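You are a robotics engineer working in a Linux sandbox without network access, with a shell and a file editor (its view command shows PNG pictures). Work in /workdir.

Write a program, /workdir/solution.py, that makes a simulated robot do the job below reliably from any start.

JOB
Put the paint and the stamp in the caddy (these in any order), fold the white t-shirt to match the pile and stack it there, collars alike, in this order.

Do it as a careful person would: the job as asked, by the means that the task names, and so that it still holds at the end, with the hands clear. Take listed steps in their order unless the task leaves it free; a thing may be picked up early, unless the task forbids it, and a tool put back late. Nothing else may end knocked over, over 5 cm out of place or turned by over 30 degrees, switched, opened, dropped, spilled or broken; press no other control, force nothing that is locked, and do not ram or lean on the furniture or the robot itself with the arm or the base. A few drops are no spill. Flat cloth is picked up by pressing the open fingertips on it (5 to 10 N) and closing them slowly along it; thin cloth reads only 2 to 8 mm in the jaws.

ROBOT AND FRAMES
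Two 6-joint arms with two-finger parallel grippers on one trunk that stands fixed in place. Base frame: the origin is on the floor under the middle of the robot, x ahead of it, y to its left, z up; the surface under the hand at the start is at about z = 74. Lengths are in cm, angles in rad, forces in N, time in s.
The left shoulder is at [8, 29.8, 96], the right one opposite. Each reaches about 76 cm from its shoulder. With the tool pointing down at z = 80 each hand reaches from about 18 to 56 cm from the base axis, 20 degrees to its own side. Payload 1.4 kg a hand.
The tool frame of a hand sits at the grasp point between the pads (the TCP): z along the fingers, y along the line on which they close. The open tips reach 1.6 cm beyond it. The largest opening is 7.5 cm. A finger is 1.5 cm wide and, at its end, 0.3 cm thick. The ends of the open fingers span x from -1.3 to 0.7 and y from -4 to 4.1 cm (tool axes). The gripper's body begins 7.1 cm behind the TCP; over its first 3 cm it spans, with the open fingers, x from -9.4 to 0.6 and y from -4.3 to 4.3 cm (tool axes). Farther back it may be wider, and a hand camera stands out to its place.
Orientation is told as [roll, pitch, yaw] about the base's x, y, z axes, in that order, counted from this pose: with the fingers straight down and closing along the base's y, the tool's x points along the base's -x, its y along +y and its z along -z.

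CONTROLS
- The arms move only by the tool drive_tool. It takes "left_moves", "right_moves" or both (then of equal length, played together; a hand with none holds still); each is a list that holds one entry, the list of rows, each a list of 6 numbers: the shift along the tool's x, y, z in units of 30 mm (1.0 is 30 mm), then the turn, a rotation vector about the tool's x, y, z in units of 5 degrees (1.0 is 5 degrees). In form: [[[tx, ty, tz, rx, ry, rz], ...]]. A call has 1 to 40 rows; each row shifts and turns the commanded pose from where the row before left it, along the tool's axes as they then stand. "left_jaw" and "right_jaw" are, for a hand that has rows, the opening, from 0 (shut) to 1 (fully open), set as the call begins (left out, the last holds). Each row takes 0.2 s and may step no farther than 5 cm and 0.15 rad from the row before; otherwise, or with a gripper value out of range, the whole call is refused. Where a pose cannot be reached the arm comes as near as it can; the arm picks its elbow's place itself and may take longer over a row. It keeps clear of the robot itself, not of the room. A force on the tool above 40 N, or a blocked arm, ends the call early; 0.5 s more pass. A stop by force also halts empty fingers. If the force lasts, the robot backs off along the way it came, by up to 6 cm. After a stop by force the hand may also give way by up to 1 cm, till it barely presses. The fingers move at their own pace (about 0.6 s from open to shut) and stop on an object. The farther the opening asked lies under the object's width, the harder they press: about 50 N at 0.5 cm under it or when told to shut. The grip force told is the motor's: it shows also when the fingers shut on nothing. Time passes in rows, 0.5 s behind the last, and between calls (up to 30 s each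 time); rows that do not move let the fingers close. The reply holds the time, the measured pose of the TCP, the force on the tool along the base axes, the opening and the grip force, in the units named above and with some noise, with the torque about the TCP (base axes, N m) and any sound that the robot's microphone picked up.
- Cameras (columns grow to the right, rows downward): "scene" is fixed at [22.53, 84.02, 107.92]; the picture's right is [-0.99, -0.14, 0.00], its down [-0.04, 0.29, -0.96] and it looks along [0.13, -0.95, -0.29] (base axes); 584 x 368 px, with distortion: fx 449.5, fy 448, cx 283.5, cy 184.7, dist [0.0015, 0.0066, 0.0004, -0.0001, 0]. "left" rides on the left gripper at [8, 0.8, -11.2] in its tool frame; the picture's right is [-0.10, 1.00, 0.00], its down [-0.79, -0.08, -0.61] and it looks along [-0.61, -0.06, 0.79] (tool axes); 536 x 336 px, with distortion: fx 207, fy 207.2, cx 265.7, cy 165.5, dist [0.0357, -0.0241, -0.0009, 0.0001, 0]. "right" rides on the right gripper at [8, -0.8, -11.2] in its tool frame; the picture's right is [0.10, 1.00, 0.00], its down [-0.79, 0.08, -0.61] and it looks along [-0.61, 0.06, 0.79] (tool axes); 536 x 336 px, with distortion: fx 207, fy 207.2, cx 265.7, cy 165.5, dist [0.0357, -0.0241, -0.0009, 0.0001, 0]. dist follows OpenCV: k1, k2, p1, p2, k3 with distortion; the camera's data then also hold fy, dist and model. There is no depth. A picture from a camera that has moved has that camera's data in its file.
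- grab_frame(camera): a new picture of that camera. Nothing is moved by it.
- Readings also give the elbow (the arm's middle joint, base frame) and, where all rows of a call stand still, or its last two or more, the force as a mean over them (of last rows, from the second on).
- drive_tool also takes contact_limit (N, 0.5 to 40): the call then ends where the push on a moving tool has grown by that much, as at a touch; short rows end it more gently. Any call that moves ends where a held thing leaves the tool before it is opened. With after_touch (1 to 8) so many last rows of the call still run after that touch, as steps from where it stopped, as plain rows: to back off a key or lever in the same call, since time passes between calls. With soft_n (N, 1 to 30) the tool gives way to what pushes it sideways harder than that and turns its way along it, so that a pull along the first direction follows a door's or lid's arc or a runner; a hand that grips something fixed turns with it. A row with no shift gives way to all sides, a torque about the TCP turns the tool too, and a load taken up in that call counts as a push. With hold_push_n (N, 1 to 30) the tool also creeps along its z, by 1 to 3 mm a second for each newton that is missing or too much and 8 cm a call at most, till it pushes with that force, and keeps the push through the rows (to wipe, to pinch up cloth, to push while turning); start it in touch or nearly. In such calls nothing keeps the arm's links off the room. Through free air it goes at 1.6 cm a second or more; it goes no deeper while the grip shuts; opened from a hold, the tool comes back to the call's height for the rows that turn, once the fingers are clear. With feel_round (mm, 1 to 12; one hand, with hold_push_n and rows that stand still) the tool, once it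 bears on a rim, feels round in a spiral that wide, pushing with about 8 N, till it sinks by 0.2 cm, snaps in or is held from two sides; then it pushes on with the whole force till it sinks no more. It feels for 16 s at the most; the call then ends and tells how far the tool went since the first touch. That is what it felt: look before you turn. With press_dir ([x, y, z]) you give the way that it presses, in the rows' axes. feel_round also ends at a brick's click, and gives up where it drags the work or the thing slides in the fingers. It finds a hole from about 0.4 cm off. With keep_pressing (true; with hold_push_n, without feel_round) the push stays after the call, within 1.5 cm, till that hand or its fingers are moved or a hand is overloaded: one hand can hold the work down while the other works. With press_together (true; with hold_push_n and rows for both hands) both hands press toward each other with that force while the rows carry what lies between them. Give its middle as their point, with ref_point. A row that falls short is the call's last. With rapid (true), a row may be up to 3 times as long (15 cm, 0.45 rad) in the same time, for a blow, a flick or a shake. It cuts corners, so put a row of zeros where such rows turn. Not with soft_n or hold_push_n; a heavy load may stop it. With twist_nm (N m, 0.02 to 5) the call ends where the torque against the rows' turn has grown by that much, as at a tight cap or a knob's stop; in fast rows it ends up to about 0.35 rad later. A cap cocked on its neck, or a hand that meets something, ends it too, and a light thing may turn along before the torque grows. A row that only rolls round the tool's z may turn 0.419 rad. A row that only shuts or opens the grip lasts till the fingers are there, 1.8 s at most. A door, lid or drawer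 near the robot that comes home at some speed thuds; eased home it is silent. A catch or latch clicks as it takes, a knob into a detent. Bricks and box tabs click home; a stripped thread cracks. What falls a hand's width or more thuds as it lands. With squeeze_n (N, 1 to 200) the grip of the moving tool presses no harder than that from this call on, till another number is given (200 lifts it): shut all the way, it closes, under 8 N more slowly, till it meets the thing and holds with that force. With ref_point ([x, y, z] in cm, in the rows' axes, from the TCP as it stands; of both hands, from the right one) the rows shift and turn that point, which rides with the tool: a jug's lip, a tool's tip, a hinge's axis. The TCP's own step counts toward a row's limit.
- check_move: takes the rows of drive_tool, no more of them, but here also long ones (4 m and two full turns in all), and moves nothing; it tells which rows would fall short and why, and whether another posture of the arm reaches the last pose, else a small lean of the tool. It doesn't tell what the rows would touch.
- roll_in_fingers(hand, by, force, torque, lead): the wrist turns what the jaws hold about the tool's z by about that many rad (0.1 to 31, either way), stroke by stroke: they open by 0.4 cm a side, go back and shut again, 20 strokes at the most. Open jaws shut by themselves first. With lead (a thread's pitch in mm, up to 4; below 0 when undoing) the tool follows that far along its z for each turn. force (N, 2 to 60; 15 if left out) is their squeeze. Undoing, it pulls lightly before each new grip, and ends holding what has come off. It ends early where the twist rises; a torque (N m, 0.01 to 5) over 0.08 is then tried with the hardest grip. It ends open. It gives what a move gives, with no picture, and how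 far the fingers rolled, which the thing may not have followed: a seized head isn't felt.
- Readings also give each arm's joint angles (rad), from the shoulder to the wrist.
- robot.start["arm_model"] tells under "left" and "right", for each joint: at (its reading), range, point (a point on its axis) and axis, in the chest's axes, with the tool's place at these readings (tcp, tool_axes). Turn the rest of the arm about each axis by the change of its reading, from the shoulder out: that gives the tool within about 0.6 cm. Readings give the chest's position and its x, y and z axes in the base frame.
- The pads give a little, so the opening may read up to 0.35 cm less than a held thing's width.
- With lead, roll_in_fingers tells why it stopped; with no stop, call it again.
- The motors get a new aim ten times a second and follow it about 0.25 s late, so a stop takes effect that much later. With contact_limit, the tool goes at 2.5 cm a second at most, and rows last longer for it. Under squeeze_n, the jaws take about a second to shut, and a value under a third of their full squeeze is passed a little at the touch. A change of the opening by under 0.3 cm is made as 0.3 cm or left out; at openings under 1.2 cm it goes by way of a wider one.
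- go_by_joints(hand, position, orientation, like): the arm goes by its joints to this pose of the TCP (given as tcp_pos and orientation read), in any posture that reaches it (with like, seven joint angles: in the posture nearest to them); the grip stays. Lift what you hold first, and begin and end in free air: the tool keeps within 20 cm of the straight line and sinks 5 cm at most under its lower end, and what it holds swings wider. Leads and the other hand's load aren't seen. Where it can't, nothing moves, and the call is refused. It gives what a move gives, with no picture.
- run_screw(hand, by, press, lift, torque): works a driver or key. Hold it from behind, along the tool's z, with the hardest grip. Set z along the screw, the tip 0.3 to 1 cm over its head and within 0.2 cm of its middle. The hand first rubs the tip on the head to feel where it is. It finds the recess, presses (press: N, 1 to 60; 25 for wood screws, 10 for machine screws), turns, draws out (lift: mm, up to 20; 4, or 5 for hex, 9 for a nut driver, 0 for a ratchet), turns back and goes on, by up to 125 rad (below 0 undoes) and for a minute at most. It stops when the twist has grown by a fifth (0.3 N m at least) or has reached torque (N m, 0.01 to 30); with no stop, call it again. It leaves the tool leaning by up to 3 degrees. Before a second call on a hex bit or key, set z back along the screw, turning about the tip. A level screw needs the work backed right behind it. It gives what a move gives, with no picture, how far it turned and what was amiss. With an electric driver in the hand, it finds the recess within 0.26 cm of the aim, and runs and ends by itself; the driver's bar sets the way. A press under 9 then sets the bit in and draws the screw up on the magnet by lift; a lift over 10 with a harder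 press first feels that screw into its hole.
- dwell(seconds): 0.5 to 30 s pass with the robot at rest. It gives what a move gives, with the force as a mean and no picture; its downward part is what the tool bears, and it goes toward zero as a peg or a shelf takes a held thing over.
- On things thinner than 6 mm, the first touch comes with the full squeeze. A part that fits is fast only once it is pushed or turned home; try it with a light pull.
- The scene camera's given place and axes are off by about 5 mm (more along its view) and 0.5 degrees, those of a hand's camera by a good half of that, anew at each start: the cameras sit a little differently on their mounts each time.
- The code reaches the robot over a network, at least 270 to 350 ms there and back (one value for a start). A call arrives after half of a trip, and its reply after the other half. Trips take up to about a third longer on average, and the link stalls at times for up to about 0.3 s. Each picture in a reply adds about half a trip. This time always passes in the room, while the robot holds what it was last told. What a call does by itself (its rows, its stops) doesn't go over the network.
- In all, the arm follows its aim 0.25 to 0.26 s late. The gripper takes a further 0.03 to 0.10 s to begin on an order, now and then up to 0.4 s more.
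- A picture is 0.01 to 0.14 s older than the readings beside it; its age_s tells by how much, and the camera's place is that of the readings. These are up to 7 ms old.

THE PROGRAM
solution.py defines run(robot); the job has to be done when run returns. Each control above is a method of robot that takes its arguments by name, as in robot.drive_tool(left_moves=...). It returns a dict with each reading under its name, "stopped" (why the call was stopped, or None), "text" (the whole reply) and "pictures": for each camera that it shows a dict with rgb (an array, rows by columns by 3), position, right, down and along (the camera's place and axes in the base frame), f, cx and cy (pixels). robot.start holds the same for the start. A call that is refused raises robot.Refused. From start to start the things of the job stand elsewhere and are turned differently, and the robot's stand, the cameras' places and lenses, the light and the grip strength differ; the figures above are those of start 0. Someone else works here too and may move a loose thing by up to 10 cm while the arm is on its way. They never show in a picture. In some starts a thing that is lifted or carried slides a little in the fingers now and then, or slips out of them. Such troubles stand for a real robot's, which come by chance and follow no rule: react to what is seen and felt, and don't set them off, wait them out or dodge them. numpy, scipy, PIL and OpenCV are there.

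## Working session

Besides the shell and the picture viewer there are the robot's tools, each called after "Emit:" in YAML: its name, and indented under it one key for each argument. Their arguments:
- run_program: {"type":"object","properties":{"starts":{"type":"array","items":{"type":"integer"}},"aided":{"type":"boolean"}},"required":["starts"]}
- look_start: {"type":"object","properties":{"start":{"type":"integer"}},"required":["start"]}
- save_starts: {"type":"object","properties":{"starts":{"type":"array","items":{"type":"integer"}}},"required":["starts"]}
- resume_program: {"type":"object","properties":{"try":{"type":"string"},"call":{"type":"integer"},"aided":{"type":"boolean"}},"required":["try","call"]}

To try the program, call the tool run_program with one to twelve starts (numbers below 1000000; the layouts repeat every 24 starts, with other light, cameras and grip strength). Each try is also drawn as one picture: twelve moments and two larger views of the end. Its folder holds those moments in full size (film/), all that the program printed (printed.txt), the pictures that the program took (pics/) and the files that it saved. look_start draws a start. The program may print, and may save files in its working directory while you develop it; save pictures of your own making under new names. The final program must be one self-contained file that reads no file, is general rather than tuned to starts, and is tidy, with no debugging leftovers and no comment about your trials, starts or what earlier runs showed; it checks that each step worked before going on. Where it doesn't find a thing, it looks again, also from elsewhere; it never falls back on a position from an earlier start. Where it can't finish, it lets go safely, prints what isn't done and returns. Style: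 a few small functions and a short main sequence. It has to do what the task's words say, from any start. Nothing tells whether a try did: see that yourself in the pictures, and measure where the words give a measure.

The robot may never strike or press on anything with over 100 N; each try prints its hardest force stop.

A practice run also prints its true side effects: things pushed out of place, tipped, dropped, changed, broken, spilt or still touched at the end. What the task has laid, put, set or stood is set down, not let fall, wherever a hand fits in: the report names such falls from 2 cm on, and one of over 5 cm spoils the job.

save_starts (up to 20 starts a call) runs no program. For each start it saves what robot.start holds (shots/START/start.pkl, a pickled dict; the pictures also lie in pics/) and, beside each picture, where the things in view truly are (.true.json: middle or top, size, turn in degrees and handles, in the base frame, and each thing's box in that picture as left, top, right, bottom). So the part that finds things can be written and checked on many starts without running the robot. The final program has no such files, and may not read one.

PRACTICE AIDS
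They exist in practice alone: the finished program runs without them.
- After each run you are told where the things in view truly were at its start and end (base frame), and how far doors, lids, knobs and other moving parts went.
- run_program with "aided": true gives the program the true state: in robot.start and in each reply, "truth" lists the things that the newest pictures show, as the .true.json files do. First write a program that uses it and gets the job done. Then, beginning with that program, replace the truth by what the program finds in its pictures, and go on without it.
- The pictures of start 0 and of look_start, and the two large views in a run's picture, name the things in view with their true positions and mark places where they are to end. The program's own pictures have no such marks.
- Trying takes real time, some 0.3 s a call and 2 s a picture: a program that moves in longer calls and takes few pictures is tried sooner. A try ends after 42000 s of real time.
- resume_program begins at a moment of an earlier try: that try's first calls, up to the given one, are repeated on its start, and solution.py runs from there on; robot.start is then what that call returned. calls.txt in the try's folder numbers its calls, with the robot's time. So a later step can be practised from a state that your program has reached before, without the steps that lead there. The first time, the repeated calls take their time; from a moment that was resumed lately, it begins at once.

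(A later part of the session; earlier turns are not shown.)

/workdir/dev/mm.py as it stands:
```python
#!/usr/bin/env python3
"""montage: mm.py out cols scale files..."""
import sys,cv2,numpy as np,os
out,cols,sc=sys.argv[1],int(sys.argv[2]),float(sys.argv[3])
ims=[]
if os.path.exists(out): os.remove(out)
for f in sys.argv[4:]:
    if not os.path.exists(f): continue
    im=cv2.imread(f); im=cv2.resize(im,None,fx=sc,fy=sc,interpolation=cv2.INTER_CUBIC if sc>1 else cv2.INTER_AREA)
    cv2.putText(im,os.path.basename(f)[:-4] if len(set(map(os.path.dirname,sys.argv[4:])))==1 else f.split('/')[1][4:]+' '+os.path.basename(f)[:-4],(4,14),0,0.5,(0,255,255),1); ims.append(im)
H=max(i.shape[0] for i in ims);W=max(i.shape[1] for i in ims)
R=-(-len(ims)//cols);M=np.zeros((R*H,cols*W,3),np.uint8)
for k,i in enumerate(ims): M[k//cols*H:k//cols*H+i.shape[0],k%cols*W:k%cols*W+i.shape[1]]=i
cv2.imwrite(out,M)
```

Emit:
run_program:
  starts: [16,40,64,88,112,136,160,184,208,232,256,280]
  aided: true

```text
start 16: the program ran to its end; ended at 606 s after 318 calls; force stops 0; side effects: none; picture: runs/013_start16/film.png
truly, at the start (base frame, cm): paint middle [31.9, 19.3, 78.7], turned -107.0 degrees; caddy top [38.0, 33.5, 74.4], turned -90.0 degrees; stamp middle [30.8, 11.3, 77.1], turned -14.0 degrees; white t-shirt middle [39.5, -12.1, 76.2], its own corners (two of the hem, then the upper outer ends) [[34.9, -15.2, 74.3], [39.8, -11.4, 74.2], [43.7, -17.7, 74.1], [33.4, -1.4, 74.1]], the middle of its top edge [43.5, -7.9, 74.2], 22% lying open; caddy middle [38.0, 33.5, 75.7], turned -90.0 degrees
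truly, at the end (base frame, cm): paint middle [41.4, 34.4, 79.1], turned -77.0 degrees; caddy top [38.0, 33.5, 74.4], turned -90.0 degrees; stamp middle [35.1, 33.4, 77.5], turned 30.0 degrees; white t-shirt middle [47.7, -5.5, 74.7], its own corners (two of the hem, then the upper outer ends) [[68.1, 7.8, 74.2], [68.0, -17.8, 74.2], [36.8, -5.1, 75.5], [37.1, 1.3, 76.2]], the middle of its top edge [28.0, -6.8, 74.2], 67% lying open; caddy middle [38.0, 33.5, 75.7], turned -90.0 degrees
EXC the right hand fell short

start 40: the program ran to its end; ended at 478 s after 248 calls; force stops 0; side effects: none; picture: runs/013_start40/film.png
truly, at the start (base frame, cm): paint middle [31.9, 19.3, 78.7], turned -107.0 degrees; caddy top [38.0, 33.5, 74.4], turned -90.0 degrees; stamp middle [30.8, 11.3, 77.1], turned -14.0 degrees; white t-shirt middle [39.5, -12.1, 76.2], its own corners (two of the hem, then the upper outer ends) [[34.9, -15.1, 74.3], [39.8, -11.4, 74.2], [43.7, -17.7, 74.1], [33.4, -1.4, 74.1]], the middle of its top edge [43.5, -7.9, 74.2], 22% lying open; caddy middle [38.0, 33.5, 75.7], turned -90.0 degrees
truly, at the end (base frame, cm): paint middle [40.8, 32.3, 79.1], turned -80.0 degrees; stamp middle [35.1, 33.2, 77.5], turned 30.0 degrees; white t-shirt middle [47.4, -3.2, 74.8], its own corners (two of the hem, then the upper outer ends) [[67.6, 13.8, 74.2], [66.2, -7.6, 74.6], [36.0, -11.8, 76.3], [37.5, 1.0, 76.0]], the middle of its top edge [28.1, -1.6, 74.2], 59% lying open; folded yellow t-shirt middle [42.8, -45.7, 77.1], turned -77.0 degrees; folded yellow t-shirt middle [43.9, -44.5, 75.0], turned -80.0 degrees
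EXC the left hand fell short

start 64: the program ran to its end; ended at 710 s after 406 calls; force stops 1, the hardest at 40 N; side effects: fabric paint on the floor; picture: runs/013_start64/film.png
truly, at the start (base frame, cm): paint middle [31.9, 19.3, 78.7], turned -107.0 degrees; caddy top [38.0, 33.5, 74.4], turned -90.0 degrees; stamp middle [30.8, 11.3, 77.1], turned -14.0 degrees; white t-shirt middle [39.5, -12.1, 76.2], its own corners (two of the hem, then the upper outer ends) [[34.9, -15.2, 74.3], [39.8, -11.4, 74.2], [43.7, -17.7, 74.1], [33.4, -1.4, 74.1]], the middle of its top edge [43.5, -7.9, 74.2], 22% lying open; caddy middle [38.0, 33.5, 75.7], turned -90.0 degrees
truly, at the end (base frame, cm): caddy top [38.0, 33.5, 74.4], turned -90.0 degrees; stamp middle [35.3, 33.1, 77.5], turned 30.0 degrees; white t-shirt middle [47.3, -4.7, 74.8], its own corners (two of the hem, then the upper outer ends) [[69.6, 6.1, 75.6], [66.8, -17.6, 75.2], [37.9, -11.3, 75.0], [38.4, -6.0, 75.3]], the middle of its top edge [28.1, -4.0, 74.5], 60% lying open; caddy middle [38.0, 33.5, 75.7], turned -90.0 degrees
FAILED the paint was not found
EXC the right hand fell short

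start 88: the program ran to its end; ended at 650 s after 330 calls; force stops 0; side effects: none; picture: runs/013_start88/film.png
truly, at the start (base frame, cm): paint middle [31.9, 19.3, 78.7], turned -107.0 degrees; caddy top [38.0, 33.5, 74.4], turned -90.0 degrees; stamp middle [30.8, 11.3, 77.1], turned -14.0 degrees; white t-shirt middle [39.5, -12.1, 76.2], its own corners (two of the hem, then the upper outer ends) [[34.9, -15.2, 74.3], [39.8, -11.4, 74.2], [43.7, -17.7, 74.1], [33.4, -1.4, 74.1]], the middle of its top edge [43.5, -7.9, 74.2], 22% lying open; caddy middle [38.0, 33.5, 75.7], turned -90.0 degrees
truly, at the end (base frame, cm): paint middle [41.2, 32.4, 79.1], turned -79.0 degrees; caddy top [38.0, 33.5, 74.4], turned -90.0 degrees; stamp middle [35.2, 34.2, 77.5], turned 32.0 degrees; white t-shirt middle [49.2, -5.0, 74.8], its own corners (two of the hem, then the upper outer ends) [[68.2, 11.2, 74.2], [68.4, -15.9, 76.5], [39.4, -13.1, 76.0], [37.3, -1.9, 75.6]], the middle of its top edge [29.9, -5.6, 74.2], 57% lying open; folded yellow t-shirt middle [42.8, -45.7, 77.1], turned -77.0 degrees; folded yellow t-shirt middle [43.8, -44.5, 75.0], turned -80.0 degrees
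EXC the left hand fell short

start 112: the program ran to its end; ended at 564 s after 296 calls; force stops 0; side effects: none; picture: runs/013_start112/film.png
truly, at the start (base frame, cm): paint middle [31.9, 19.3, 78.7], turned -107.0 degrees; caddy top [38.0, 33.5, 74.4], turned -90.0 degrees; stamp middle [30.8, 11.3, 77.1], turned -14.0 degrees; white t-shirt middle [39.5, -12.1, 76.2], its own corners (two of the hem, then the upper outer ends) [[34.9, -15.1, 74.3], [39.8, -11.4, 74.2], [43.7, -17.7, 74.1], [33.4, -1.4, 74.1]], the middle of its top edge [43.5, -7.9, 74.2], 22% lying open; caddy middle [38.0, 33.5, 75.7], turned -90.0 degrees
truly, at the end (base frame, cm): paint middle [40.9, 32.3, 79.1], turned -80.0 degrees; caddy top [38.0, 33.5, 74.4], turned -90.0 degrees; stamp middle [35.0, 33.2, 77.5], turned 30.0 degrees; white t-shirt middle [43.8, -44.4, 79.9], its own corners (two of the hem, then the upper outer ends) [[47.0, -37.5, 78.3], [44.5, -47.0, 78.3], [49.1, -42.2, 78.4], [50.7, -31.1, 74.6]], the middle of its top edge [54.1, -45.2, 80.2], 25% lying open; folded yellow t-shirt middle [42.8, -45.7, 77.1], turned -77.0 degrees; folded yellow t-shirt middle [43.9, -44.5, 75.0], turned -80.0 degrees; caddy middle [38.0, 33.5, 75.7], turned -90.0 degrees

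start 136: the program ran to its end; ended at 587 s after 299 calls; force stops 0; side effects: none; picture: runs/013_start136/film.png
truly, at the start (base frame, cm): paint middle [31.9, 19.3, 78.7], turned -107.0 degrees; caddy top [38.0, 33.5, 74.4], turned -90.0 degrees; stamp middle [30.8, 11.3, 77.1], turned -14.0 degrees; white t-shirt middle [39.5, -12.1, 76.2], its own corners (two of the hem, then the upper outer ends) [[34.9, -15.2, 74.3], [39.8, -11.4, 74.2], [43.7, -17.7, 74.1], [33.4, -1.4, 74.1]], the middle of its top edge [43.5, -7.9, 74.2], 22% lying open; caddy middle [38.0, 33.5, 75.7], turned -90.0 degrees
truly, at the end (base frame, cm): paint middle [41.0, 32.4, 79.1], turned -80.0 degrees; caddy top [38.0, 33.5, 74.4], turned -90.0 degrees; stamp middle [35.0, 33.1, 77.5], turned 29.0 degrees; white t-shirt middle [44.0, -43.7, 79.7], its own corners (two of the hem, then the upper outer ends) [[48.2, -37.8, 78.3], [43.3, -49.8, 79.1], [54.8, -50.0, 76.2], [52.7, -33.4, 74.1]], the middle of its top edge [51.8, -43.8, 78.6], 30% lying open; folded yellow t-shirt middle [42.8, -45.7, 77.1], turned -77.0 degrees; folded yellow t-shirt middle [43.8, -44.5, 75.0], turned -80.0 degrees; caddy middle [38.0, 33.5, 75.7], turned -90.0 degrees

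start 160: the program ran to its end; ended at 292 s after 150 calls; force stops 0; side effects: none; picture: runs/013_start160/film.png
truly, at the start (base frame, cm): paint middle [31.9, 19.3, 78.7], turned -107.0 degrees; caddy top [38.0, 33.5, 74.4], turned -90.0 degrees; stamp middle [30.8, 11.3, 77.1], turned -14.0 degrees; white t-shirt middle [39.5, -12.1, 76.2], its own corners (two of the hem, then the upper outer ends) [[34.9, -15.2, 74.3], [39.8, -11.4, 74.2], [43.7, -17.7, 74.1], [33.4, -1.4, 74.1]], the middle of its top edge [43.5, -7.9, 74.2], 22% lying open; caddy middle [38.0, 33.5, 75.7], turned -90.0 degrees
truly, at the end (base frame, cm): paint middle [41.4, 32.3, 79.1], turned -80.0 degrees; caddy top [38.0, 33.5, 74.4], turned -90.0 degrees; stamp middle [35.2, 33.3, 77.5], turned 30.0 degrees; white t-shirt middle [26.9, 23.5, 76.6], its own corners (two of the hem, then the upper outer ends) [[23.0, 8.3, 75.8], [34.5, 18.2, 78.5], [22.5, 21.4, 74.1], [18.1, 27.0, 74.1]], the middle of its top edge [29.2, 21.1, 74.2], 22% lying open; caddy middle [38.0, 33.5, 75.7], turned -90.0 degrees

start 184: the program ran to its end; ended at 358 s after 196 calls; force stops 0; side effects: none; picture: runs/013_start184/film.png
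truly, at the start (base frame, cm): paint middle [31.9, 19.3, 78.7], turned -107.0 degrees; caddy top [38.0, 33.5, 74.4], turned -90.0 degrees; stamp middle [30.8, 11.3, 77.1], turned -14.0 degrees; white t-shirt middle [39.5, -12.1, 76.2], its own corners (two of the hem, then the upper outer ends) [[34.9, -15.1, 74.3], [39.8, -11.4, 74.2], [43.7, -17.7, 74.1], [33.4, -1.4, 74.1]], the middle of its top edge [43.5, -7.9, 74.2], 22% lying open; caddy middle [38.0, 33.5, 75.7], turned -90.0 degrees
truly, at the end (base frame, cm): white t-shirt middle [58.7, 2.2, 75.2], its own corners (two of the hem, then the upper outer ends) [[49.7, 1.9, 75.8], [70.5, -17.0, 75.1], [45.6, -9.7, 74.4], [46.0, 17.7, 74.7]], the middle of its top edge [54.1, 7.2, 74.1], 43% lying open; folded yellow t-shirt middle [42.8, -45.7, 77.1], turned -77.0 degrees; folded yellow t-shirt middle [43.9, -44.5, 75.0], turned -80.0 degrees
EXC no way for the arm

start 208: the program ran to its end; ended at 584 s after 304 calls; force stops 0; side effects: none; picture: runs/013_start208/film.png
truly, at the start (base frame, cm): paint middle [31.9, 19.3, 78.7], turned -107.0 degrees; caddy top [38.0, 33.5, 74.4], turned -90.0 degrees; stamp middle [30.8, 11.3, 77.1], turned -14.0 degrees; white t-shirt middle [39.5, -12.1, 76.2], its own corners (two of the hem, then the upper outer ends) [[34.9, -15.2, 74.3], [39.8, -11.4, 74.2], [43.7, -17.7, 74.1], [33.4, -1.4, 74.1]], the middle of its top edge [43.5, -7.9, 74.2], 22% lying open; caddy middle [38.0, 33.5, 75.7], turned -90.0 degrees
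truly, at the end (base frame, cm): paint middle [41.2, 32.4, 79.1], turned -79.0 degrees; caddy top [38.0, 33.5, 74.4], turned -90.0 degrees; stamp middle [35.0, 33.2, 77.5], turned 30.0 degrees; white t-shirt middle [39.4, -48.4, 80.0], its own corners (two of the hem, then the upper outer ends) [[50.2, -39.1, 78.3], [45.8, -53.6, 78.3], [38.6, -53.0, 79.8], [36.2, -41.4, 79.2]], the middle of its top edge [45.5, -45.9, 79.0], 25% lying open; folded yellow t-shirt middle [42.8, -45.7, 77.1], turned -77.0 degrees; caddy middle [38.0, 33.5, 75.7], turned -90.0 degrees

start 232: the program ran to its end; ended at 543 s after 284 calls; force stops 0; side effects: none; picture: runs/013_start232/film.png
truly, at the start (base frame, cm): paint middle [31.9, 19.3, 78.7], turned -107.0 degrees; caddy top [38.0, 33.5, 74.4], turned -90.0 degrees; stamp middle [30.8, 11.3, 77.1], turned -14.0 degrees; white t-shirt middle [39.5, -12.1, 76.2], its own corners (two of the hem, then the upper outer ends) [[34.9, -15.2, 74.3], [39.8, -11.4, 74.2], [43.7, -17.7, 74.1], [33.4, -1.4, 74.1]], the middle of its top edge [43.5, -7.9, 74.2], 22% lying open; caddy middle [38.0, 33.5, 75.7], turned -90.0 degrees
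truly, at the end (base frame, cm): paint middle [41.2, 32.5, 79.1], turned -80.0 degrees; caddy top [38.0, 33.5, 74.4], turned -90.0 degrees; stamp middle [35.1, 33.8, 77.5], turned 2.0 degrees; white t-shirt middle [48.2, -1.9, 74.8], its own corners (two of the hem, then the upper outer ends) [[69.5, 8.4, 74.4], [68.3, -17.2, 74.9], [39.5, -5.9, 75.3], [40.4, 5.0, 76.6]], the middle of its top edge [28.5, -1.6, 74.2], 59% lying open; caddy middle [38.0, 33.5, 75.7], turned -90.0 degrees
EXC the right hand fell short

start 256: the program ran to its end; ended at 482 s after 250 calls; force stops 0; side effects: dot tee is still touched; picture: runs/013_start256/film.png
truly, at the start (base frame, cm): paint middle [31.9, 19.3, 78.7], turned -107.0 degrees; caddy top [38.0, 33.5, 74.4], turned -90.0 degrees; stamp middle [30.8, 11.3, 77.1], turned -14.0 degrees; white t-shirt middle [39.5, -12.1, 76.2], its own corners (two of the hem, then the upper outer ends) [[34.9, -15.2, 74.3], [39.8, -11.4, 74.2], [43.7, -17.7, 74.1], [33.4, -1.4, 74.1]], the middle of its top edge [43.5, -7.9, 74.2], 22% lying open; caddy middle [38.0, 33.5, 75.7], turned -90.0 degrees
truly, at the end (base frame, cm): paint middle [41.3, 32.4, 79.1], turned -80.0 degrees; caddy top [38.0, 33.5, 74.4], turned -90.0 degrees; stamp middle [35.0, 33.0, 77.5], turned 30.0 degrees; white t-shirt middle [46.6, -5.3, 74.8], its own corners (two of the hem, then the upper outer ends) [[27.9, -15.7, 77.9], [29.0, 8.4, 77.4], [55.5, -4.9, 76.4], [57.5, -25.3, 75.0]], the middle of its top edge [66.7, -2.2, 74.2], 67% lying open; caddy middle [38.0, 33.5, 75.7], turned -90.0 degrees
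EXC a pinch is empty

start 280: the program ran to its end; ended at 587 s after 291 calls; force stops 0; side effects: none; picture: runs/013_start280/film.png
truly, at the start (base frame, cm): paint middle [31.9, 19.3, 78.7], turned -107.0 degrees; caddy top [38.0, 33.5, 74.4], turned -90.0 degrees; stamp middle [30.8, 11.3, 77.1], turned -14.0 degrees; white t-shirt middle [39.5, -12.1, 76.2], its own corners (two of the hem, then the upper outer ends) [[34.9, -15.2, 74.3], [39.8, -11.4, 74.2], [43.7, -17.7, 74.1], [33.4, -1.4, 74.1]], the middle of its top edge [43.5, -7.9, 74.2], 22% lying open; caddy middle [38.0, 33.5, 75.7], turned -90.0 degrees
truly, at the end (base frame, cm): paint middle [41.3, 34.4, 79.1], turned -77.0 degrees; caddy top [38.0, 33.5, 74.4], turned -90.0 degrees; stamp middle [35.0, 33.3, 77.5], turned 30.0 degrees; white t-shirt middle [41.7, -44.9, 80.1], its own corners (two of the hem, then the upper outer ends) [[34.7, -51.2, 78.3], [55.3, -44.9, 75.9], [57.3, -49.0, 76.2], [39.1, -50.6, 81.0]], the middle of its top edge [48.3, -39.4, 79.0], 24% lying open; folded yellow t-shirt middle [42.8, -45.7, 77.1], turned -77.0 degrees; folded yellow t-shirt middle [43.8, -44.5, 75.0], turned -80.0 degrees; caddy middle [38.0, 33.5, 75.7], turned -90.0 degrees
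```

```bash
cd /workdir; for s in 16 40 64 88 112 136 160 184 208 232 256 280; do echo "== $s: $(grep -o 'w=[0-9]*' runs/013_start$s/log.txt | tail -1)"; grep -E "^(LENGTH|HELD|MISSED|TRUTH o|gap|spread)" runs/013_start$s/log.txt | awk '/^LENGTH/{printf "L%.0f ",$2} /^HELD/{printf "%s%s ",$2,$3} /^MISSED/{printf "[%s] ",$0} /^gap/{g=$3} /^spread/{printf "sp "} /^TRUTH/{for(i=1;i<=NF;i++) if($i=="area") printf "%s(g%.0f %s) ",$2,g,$(i-2); g=0}'; echo; done; python3 dev/mm.py dev/v.png 6 0.85 $(ls -v runs/013_start112/[of]*.png | sort -t/ -k3.2n) $(ls -v runs/013_start208/[of]*.png| sort -t/ -k3.2n)
```

```text
== 16: w=3570
o0(g0 0.22) o95(g0 0.2) L41 o108(g0 0.21) L46 o123(g0 0.17) L37 ['H','s'] sp o148(g34 0.54) sp o172(g32 0.7) sp o200(g33 0.8) o214(g0 0.8) sp o239(g30 0.83) 
== 40: w=2487
o0(g0 0.22) o93(g0 0.28) L50 ['S','H'] sp o118(g44 0.54) sp o143(g47 0.82) sp o171(g35 0.86) 
== 64: w=3507
o0(g0 0.22) o220(g0 0.22) L41 o235(g0 0.19) L43 o250(g0 0.19) L39 ['S','H'] sp o274(g40 0.65) sp o298(g43 0.74) sp o325(g32 0.86) 
== 88: w=3718
o0(g0 0.22) o94(g0 0.28) L47 ['S','H'] sp o116(g48 0.53) sp o137(g35 0.75) [MISSED the left hand fell short] o0(g0 0.75) o164(g0 0.29) L50 ['S','H'] sp o194(g55 0.69) sp o221(g47 0.74) sp o249(g35 0.86) 
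== 112: w=3660
o0(g0 0.22) o95(g0 0.18) L37 o110(g0 0.24) L41 o123(g0 0.23) L49 ['s','h'] sp o151(g47 0.62) sp o176(g47 0.78) sp o200(g28 0.81) 
== 136: w=3843
o0(g0 0.22) o93(g0 0.24) L45 o108(g0 0.17) L42 o121(g0 0.26) L45 ['H','s'] sp o145(g41 0.52) sp o173(g47 0.84) sp o197(g28 0.85) 
== 160: w=2200
o0(g0 0.22) o96(g0 0.2) L40 o109(g0 0.21) L45 o124(g0 0.19) L40 ['h','s'] sp [MISSED the cloth has slipped out] o0(g42 0.22) [MISSED the right hand fell short] 
== 184: w=1867
o0(g0 0.22) o94(g0 0.29) L49 ['S','H'] sp o120(g47 0.51) sp o142(g51 0.35) sp o167(g28 0.43) o179(g0 0.43) [MISSED the right hand fell short] o0(g0 0.43) 
== 208: w=3830
o0(g0 0.22) o94(g0 0.23) L45 o109(g0 0.27) L48 ['S','H'] sp o136(g51 0.59) sp o163(g44 0.7) sp o190(g33 0.88) 
== 232: w=2929
o0(g0 0.22) o111(g0 0.3) L47 o124(g0 0.25) L51 ['S','H'] sp o152(g47 0.63) sp o176(g43 0.75) sp o201(g32 0.87) 
== 256: w=3368
o0(g0 0.22) o97(g0 0.16) L36 [MISSED the left hand fell short] o0(g0 0.28) o120(g0 0.14) L31 o135(g0 0.15) L37 o150(g0 0.28) L46 ['s','h'] sp o174(g46 0.5) sp o201(g50 0.72) sp o225(g29 0.88) 
== 280: w=3783
o0(g0 0.22) o93(g0 0.24) L45 o106(g0 0.25) L47 ['H','S'] sp o131(g43 0.47) sp o158(g48 0.74) sp o181(g26 0.86) 
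```

View /workdir/dev/v.png

```text
read_image /workdir/dev/v.png failed: ret.returncode=1, ret.stderr=b'convert: the picture is 6528x4250 pixels; each side may be at most 4096\n'
```

```bash
cd /workdir; cat > dev/seq.sh <<'E'
#!/bin/bash
# seq.sh run start pattern
ls /workdir/runs/$1_start$2/ | grep -E "^$3[0-9]+\.png" | sort -k1.2n | sed "s|^|runs/$1_start$2/|"
E
chmod +x dev/seq.sh; python3 dev/mm.py dev/v.png 6 0.9 $(dev/seq.sh 013 208 '[of]') $(dev/seq.sh 013 136 '[of]' | tail -n +3)
```

```text
(no output)
```

View /workdir/dev/v.png

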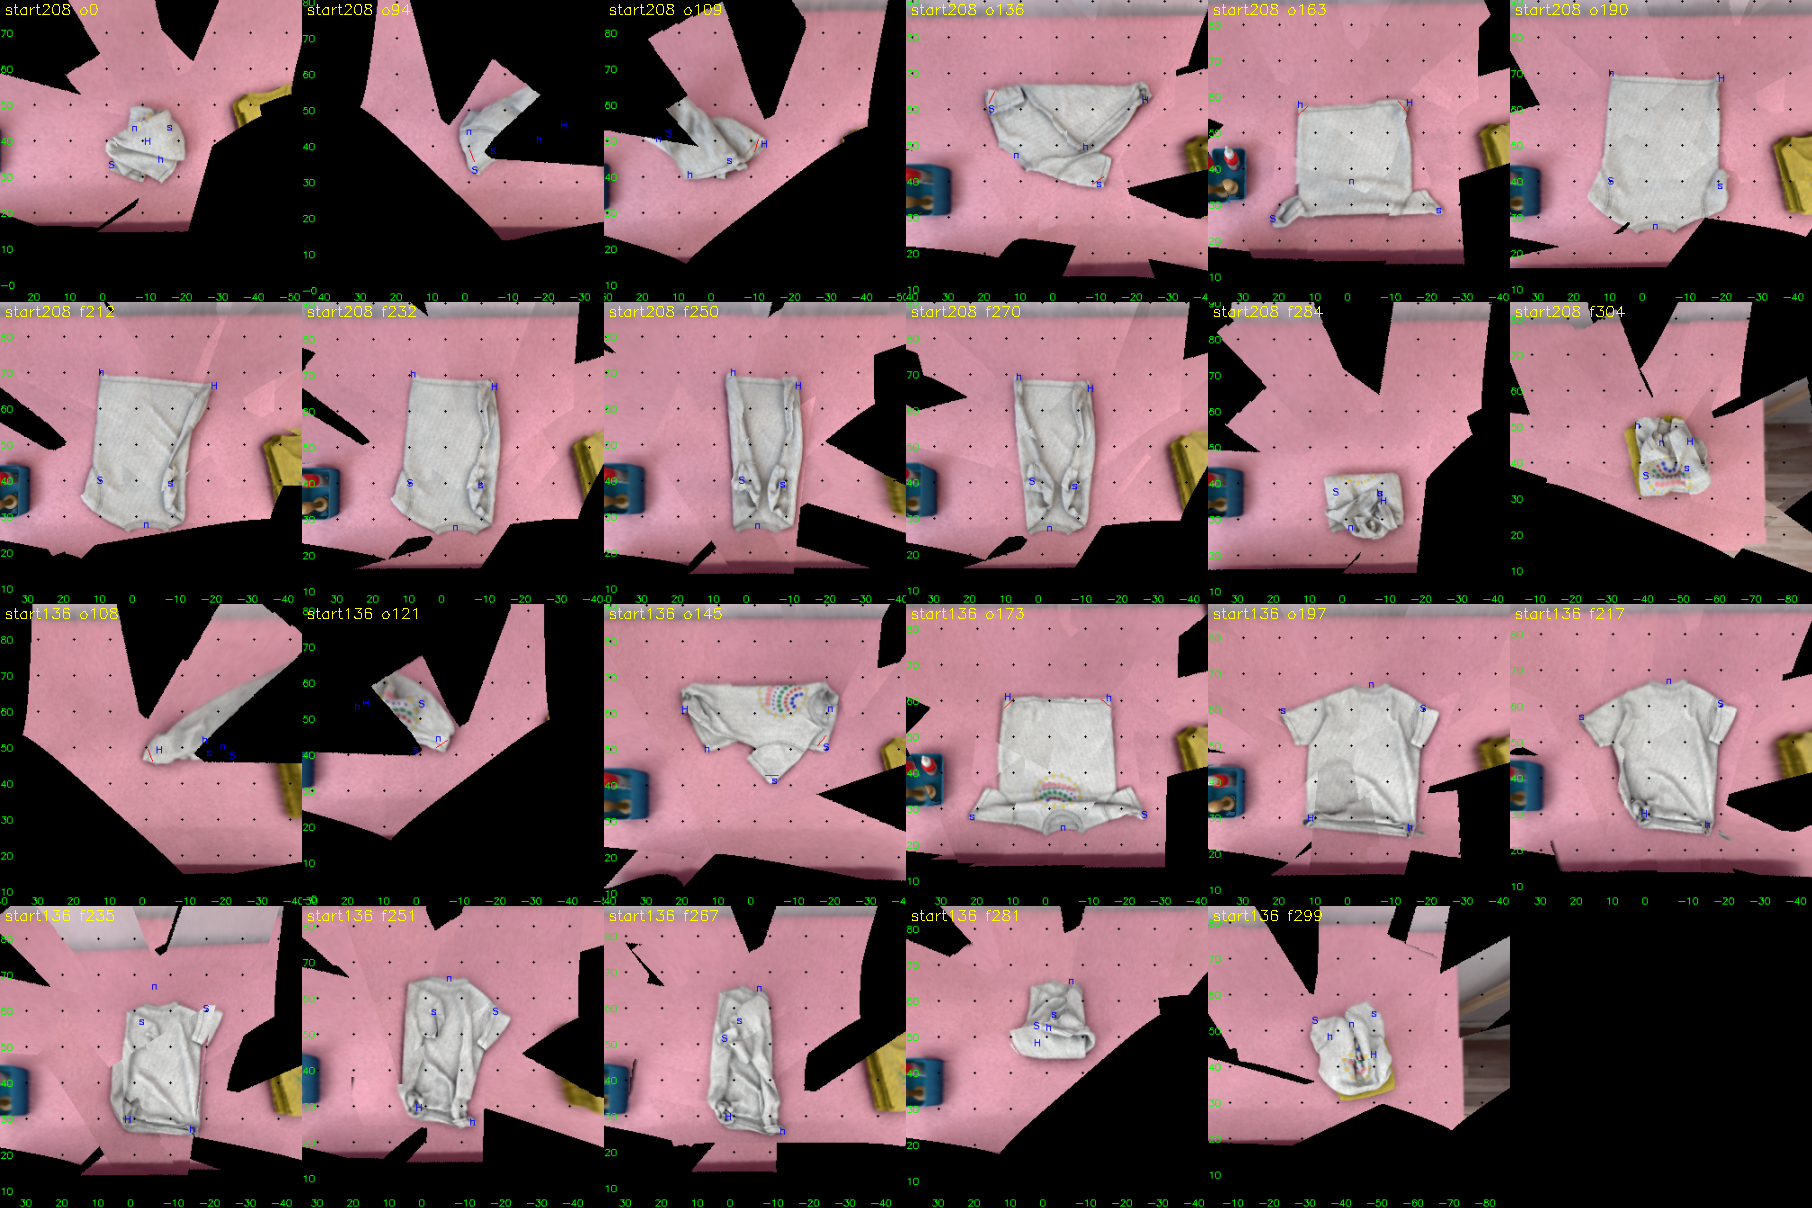

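```bash
cd /workdir; F=""; for k in 3 2 1; do for s in 16 40 64 88 112 232 256 280; do F="$F $(dev/seq.sh 013 $s o | tail -n $k | head -1)"; done; done; cat > dev/crop.py <<'E'
#!/usr/bin/env python3
"""crop.py cols scale half files: crop top views round the white cloth"""
import sys,cv2,numpy as np,os
from scipy import ndimage
cols,sc,half=int(sys.argv[1]),float(sys.argv[2]),int(float(sys.argv[3])*4)
T=[]
for f in sys.argv[4:]:
    im=cv2.imread(f)
    if im is None: continue
    b,g,r=im.astype(int).transpose(2,0,1); m=(abs(r-g)<22)&(abs(b-g)<22)&(g>110); m=ndimage.binary_opening(m,iterations=3); l,n=ndimage.label(m); c=(168,168)
    if n:
        sz=[((l==k)*np.exp(-((np.indices(l.shape)-168)**2).sum(0)/2e4)).sum() for k in range(1,n+1)]; p=np.argwhere(l==1+np.argmax(sz)); c=(p.min(0)+p.max(0))//2
    P=cv2.copyMakeBorder(im,half,half,half,half,0)[c[0]:c[0]+2*half,c[1]:c[1]+2*half]
    P=cv2.resize(P,None,fx=sc,fy=sc,interpolation=cv2.INTER_CUBIC if sc>1 else cv2.INTER_AREA)
    cv2.putText(P,f.split('/')[-2].split('start')[-1]+' '+os.path.basename(f)[:-4],(4,14),0,0.5,(0,255,255),1); T.append(P)
while len(T)%cols: T.append(T[0]*0)
cv2.imwrite('/workdir/dev/v.png',np.vstack([np.hstack(T[i:i+cols]) for i in range(0,len(T),cols)]))
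E
python3 dev/crop.py 8 1.0 29 $F
```

```text
(no output)
```

View /workdir/dev/v.png

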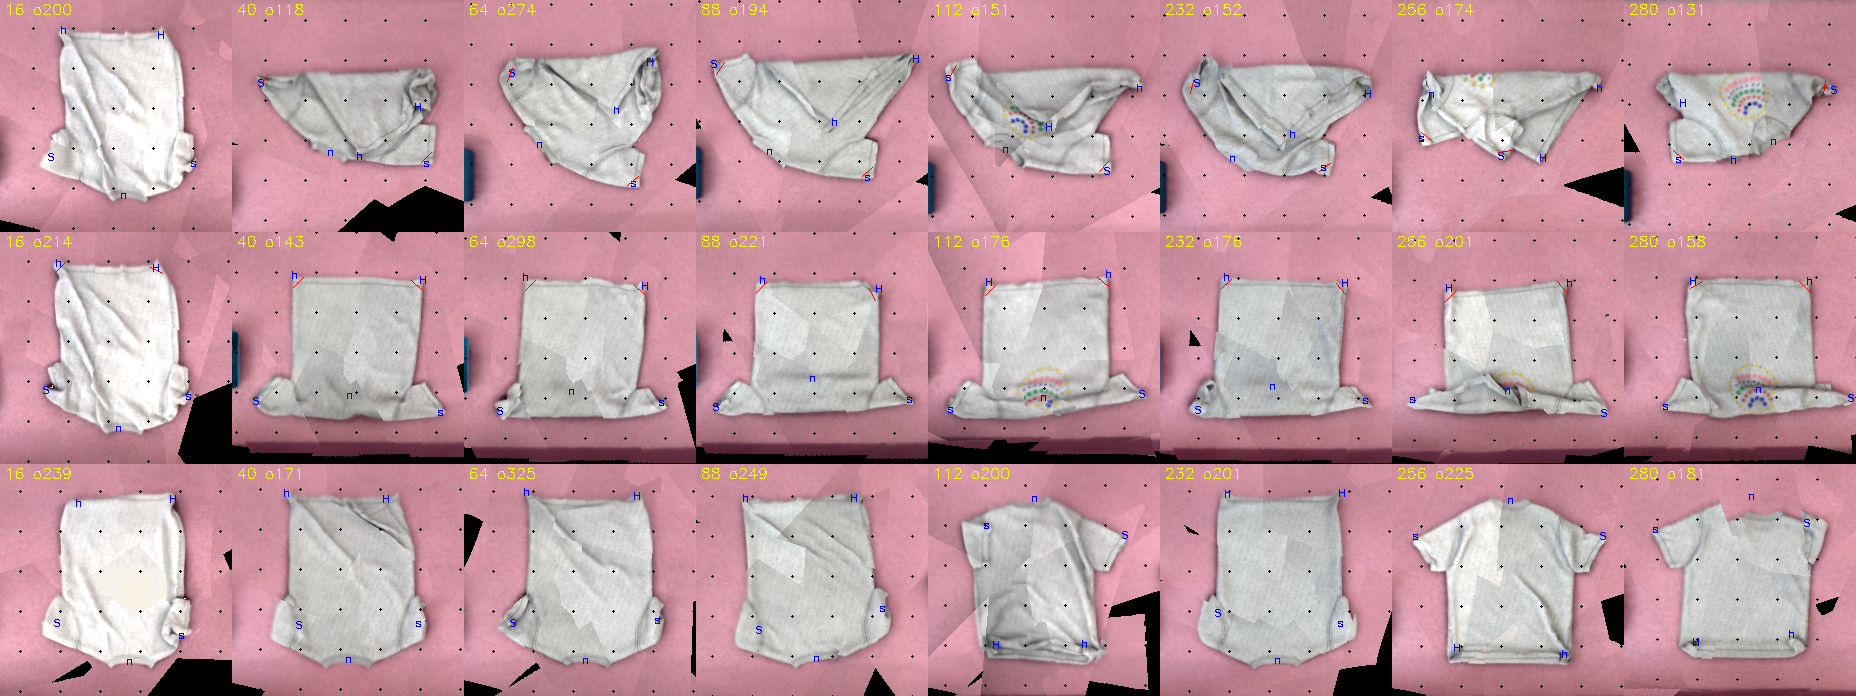

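```bash
cd /workdir; F=""; for s in 112 280 256 232 16; do L=$(dev/seq.sh 013 $s f); n=$(echo $L | wc -w); F="$F $L"; for k in $(seq $n 5); do F="$F runs/013_start$s/o0.png"; done; grep -h "^turn_over" runs/013_start$s/log.txt | sed "s/^/$s /" | cut -c1-70; done; python3 dev/crop.py 6 1.5 25 $F
```

```text
112 turn_over R left [58.24 14.58] [55.24 -7.22] 0.08479506591142044
112 turn_over R right [32.46  9.02] [31.91  5.09] 0.11240973622136877
112 turn_over R right [ 55.57 -23.91] [57.75 -8.08] 0.1038815305442874
112 turn_over R left [ 29.29 -16.58] [30.46 -8.04] 0.11099675057022373
112 turn_over E1 right [27.12 -2.09] [61.41 -6.81] 0.11188973622224588
280 turn_over R right [28.25 12.97] [29.5   1.51] 0.11113691654862165
280 turn_over R left [52.11 18.48] [53.98  1.27] 0.10482593375807081
280 turn_over R left [ 31.62 -16.05] [30.77 -8.19] 0.1130079008519406
280 turn_over R right [ 52.14 -20.42] [49.87  0.5 ] 0.1022533604252857
280 turn_over R right [26.07 -2.87] [57.84  0.59] 0.08474567767051219
256 turn_over R left [55.55 20.7 ] [55.82 -5.31] 0.10325182455030744
256 turn_over R right [30.56 11.9 ] [30.66  2.97] 0.1115928608793581
232 turn_over E2 right [ 63.53 -15.07] [ 63.7  -11.03] 0.1020437673055
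232 turn_over E2 right [ 36.53 -19.42] [37.15 -4.45] 0.113247641163599
232 turn_over E2 left [65.07 10.22] [64.82  4.4 ] 0.09618596468211249
232 turn_over E2 left [38.31 14.55] [37.8   2.32] 0.11295561241592213
232 turn_over R right [68.19 -3.03] [29.68 -1.43] -0.22688478710965015
16 turn_over E1 right [ 38.17 -21.65] [38.86 -8.26] 0.1139437461242297
16 turn_over E1 right [ 64.78 -19.34] [ 65.09 -13.29] 0.10269067285172
16 turn_over E1 left [37.39 13.52] [36.61 -1.61] 0.11267976313909442
16 turn_over E1 left [66.24  6.91] [65.99  1.99] 0.09585440478610172
16 turn_over E1 right [69.13 -6.12] [29.68 -4.08] -0.6045831852187118
```

View /workdir/dev/v.png

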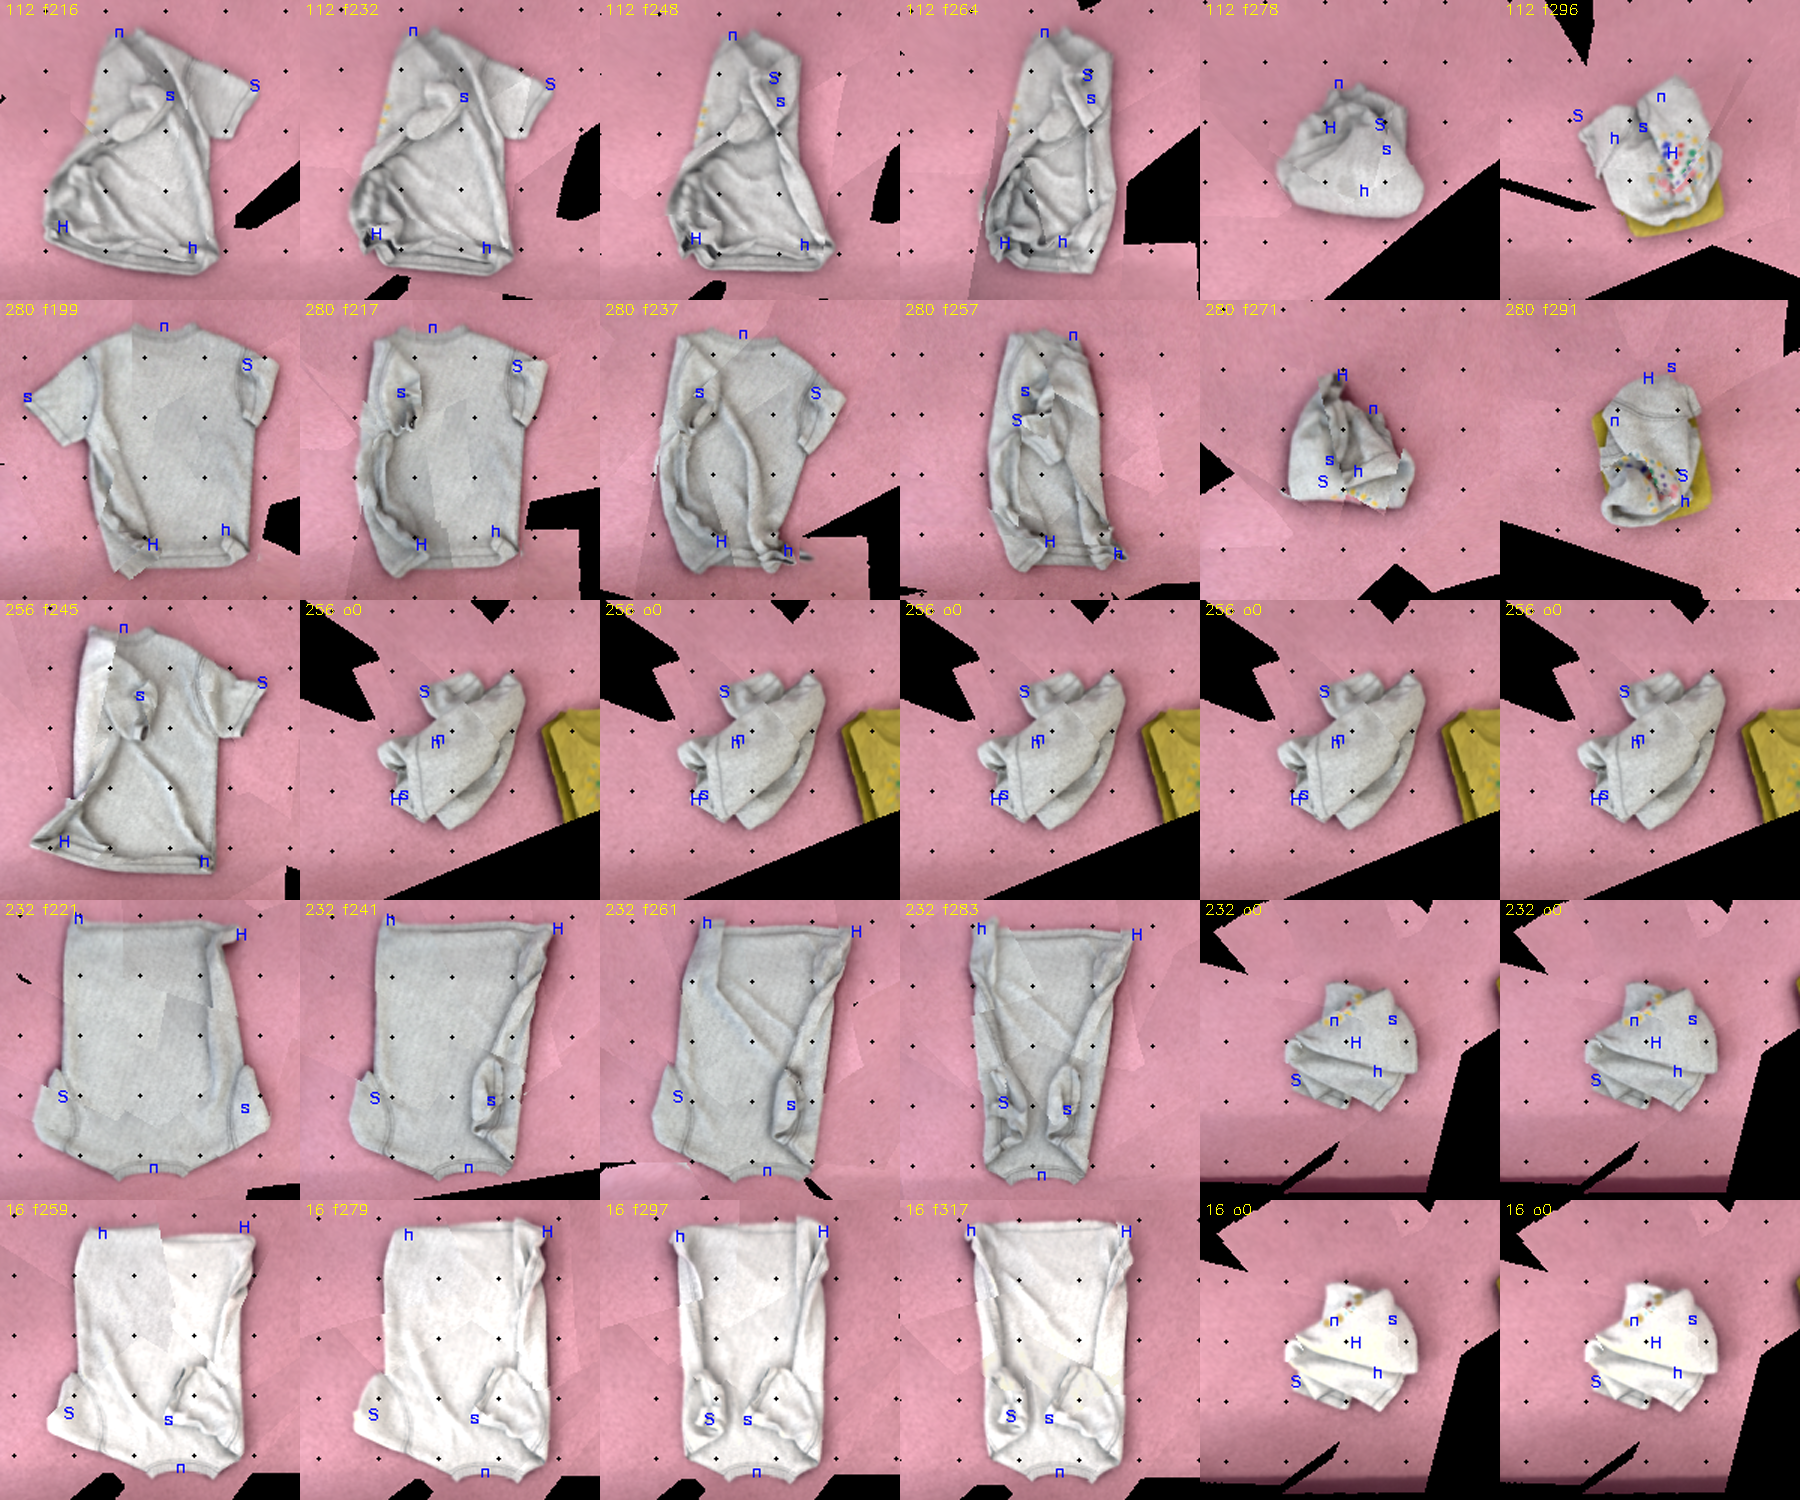

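```bash
cd /workdir; F=""; for s in 208 280 136 112; do F="$F $(dev/seq.sh 013 $s s | tail -2)"; done; python3 dev/mm.py dev/v.png 4 0.8 $F runs/013_start208/film/$(ls runs/013_start208/film | tail -1); ls runs/013_start208/film; grep -n "FAILED\|stop\|put_in" runs/013_start64/log.txt | head -30 | cut -c1-250
```

```text
00_0s.png
01_25s.png
02_70s.png
03_95s.png
04_121s.png
05_167s.png
06_199s.png
07_268s.png
08_324s.png
09_406s.png
10_561s.png
11_584s.png
28:#42 t=69.3 w=89 begin/stow/put_in_caddy/pick_up/travel | l [30.35 11.21 87.02] F[-0.2, 0.1, 0.7] o7.51 g0.0 | r [ 25.58 -43.85 100.02] F[0.5, -0.5, -0.1] o7.51 g0.1
29:#44 t=71.8 w=92 begin/stow/put_in_caddy/pick_up/move | l [30.58 11.23 78.79] F[-2.7, 1.2, 0.9] o6.22 g0.0
30:#45 t=76.4 w=96 begin/stow/put_in_caddy/pick_up/grip | l [30.49 11.32 78.6 ] F[0.6, 1.2, 0.6] o2.59 g13.6
31:#46 t=79.8 w=101 begin/stow/put_in_caddy/carry/move | l [34.8  33.1  84.17] F[-0.2, 0.0, 0.9] o2.59 g13.3
32:#48 t=81.7 w=104 begin/stow/put_in_caddy/move | l [34.95 33.12 80.11] F[0.3, 0.6, 0.5] o2.59 g13.5
33:#49 t=83.0 w=106 begin/stow/put_in_caddy/move | l [34.86 33.14 78.81] F[-0.2, -0.8, 2.4] o2.59 g13.7
34:#50 t=84.7 w=107 begin/stow/put_in_caddy/grip | l [34.68 33.13 78.59] F[0.0, -0.4, -0.2] o4.18 g0.0
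35:#51 t=86.2 w=109 begin/stow/put_in_caddy/move | l [34.53 33.17 86.96] F[-1.5, -0.4, -2.0] o4.18 g0.1
40:#60 t=100.8 w=124 begin/stow/put_in_caddy/pick_up/travel | l [31.67 19.56 86.84] F[1.7, -0.7, 1.1] o7.47 g0.1 | r [ 25.71 -43.71 100.06] F[-1.0, 1.1, -1.0] o7.51 g0.1
41:#62 t=103.3 w=127 begin/stow/put_in_caddy/pick_up/move | l [31.89 19.1  79.  ] F[0.1, 0.6, 1.1] o6.18 g0.0
42:#63 t=107.5 w=131 begin/stow/put_in_caddy/pick_up/grip | l [31.81 19.17 78.82] F[0.3, -0.1, -0.5] o2.89 g13.4
43:#64 t=109.9 w=134 begin/stow/put_in_caddy/carry/move | l [40.99 32.47 86.5 ] F[-3.9, -1.3, -1.2] o2.89 g12.6
44:#66 t=111.8 w=137 begin/stow/put_in_caddy/carry/move | l [43.76 31.2  86.59] F[-6.1, 0.8, -1.7] o2.89 g13.1
45:#68 t=114.0 w=141 begin/stow/put_in_caddy/carry/move | l [34.61 32.3  86.75] F[3.9, -0.3, -1.3] o2.89 g13.1
46:#70 t=116.6 w=145 begin/stow/put_in_caddy/move | l [34.43 32.42 84.  ] F[-0.1, 0.3, -0.9] o2.89 g14.0 stops so far: 1, the hardest at 40 N stopped in row 5 (left hand): the force on the tool passed its limit at 40 N (the readings are from after th
47:#71 t=119.2 w=149 begin/stow/put_in_caddy/move | l [34.44 32.51 83.37] F[-1.5, -0.9, 34.1] o2.89 g14.0 stops so far: 1, the hardest at 40 N
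48:#72 t=120.8 w=151 begin/stow/put_in_caddy/grip | l [34.64 32.32 83.39] F[-2.1, -1.6, 32.9] o4.48 g0.1 stops so far: 1, the hardest at 40 N
49:#73 t=122.4 w=154 begin/stow/put_in_caddy/move | l [34.86 32.35 87.12] F[-2.7, -1.1, -2.0] o4.48 g0.1 stops so far: 1, the hardest at 40 N
50:#74 t=124.4 w=156 begin/stow/locate/look_at/travel | l [39.2  32.73 88.38] F[2.6, 0.7, -0.6] o7.47 g0.1 | r [ 25.73 -43.74 100.08] F[-0.1, 0.7, -0.1] o7.51 g0.1 stops so far: 1, the hardest at 40 N
51:#76 t=127.4 w=159 begin/stow/locate/look_at/travel | l [39.29 32.6  88.23] F[-4.7, -0.6, 0.4] o7.47 g0.1 | r [ 25.73 -43.75 100.08] F[-0.1, 0.1, -1.1] o7.51 g0.1 heard: thud, thud stops so far: 1, the hardest at 40 N
52:#78 t=129.7 w=163 begin/stow/locate/tour/travel | l [29.9  34.41 99.78] F[3.2, 0.1, 1.2] o7.47 g0.0 | r [ 25.73 -43.74 100.08] F[0.7, 0.9, 0.5] o7.51 g0.0 stops so far: 1, the hardest at 40 N
53:#79 t=130.9 w=164 begin/stow/locate/tour/travel | l [ 35.16  35.35 100.84] F[-3.2, -1.7, -2.5] o7.47 g0.1 stops so far: 1, the hardest at 40 N
54:#81 t=133.1 w=167 begin/stow/locate/tour/travel | l [49.42 26.19 93.24] F[2.6, 0.3, 0.1] o7.47 g0.1 stops so far: 1, the hardest at 40 N
55:#83 t=136.6 w=171 begin/stow/locate/tour/travel | l [59.77 10.31 91.48] F[7.4, -3.0, 2.5] o7.47 g0.0 stops so far: 1, the hardest at 40 N
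56:#85 t=139.8 w=175 begin/stow/locate/tour/travel | l [45.42  7.51 88.46] F[-1.3, 0.7, 0.3] o7.47 g0.1 stops so far: 1, the hardest at 40 N
57:#87 t=142.6 w=179 begin/stow/locate/tour/travel | l [ 30.88  12.78 100.85] F[-2.9, 2.2, -1.4] o7.47 g0.0 stops so far: 1, the hardest at 40 N
58:#89 t=145.2 w=182 begin/stow/locate/tour/travel | l [36.77 -9.13 89.31] F[-6.0, 6.3, -1.0] o7.47 g0.1 stops so far: 1, the hardest at 40 N
59:#91 t=147.4 w=185 begin/stow/locate/tour/travel | l [26.64  0.18 99.18] F[3.3, -3.1, 1.7] o7.47 g0.0 stops so far: 1, the hardest at 40 N
60:#93 t=150.6 w=189 begin/stow/locate/tour/travel | l [29.17  6.55 90.36] F[3.1, -3.0, 0.7] o7.47 g0.0 stops so far: 1, the hardest at 40 N
61:#95 t=154.0 w=192 begin/stow/locate/tour/travel | l [29.68 34.12 99.92] F[-1.5, -0.2, -0.9] o7.47 g0.2 stops so far: 1, the hardest at 40 N
```

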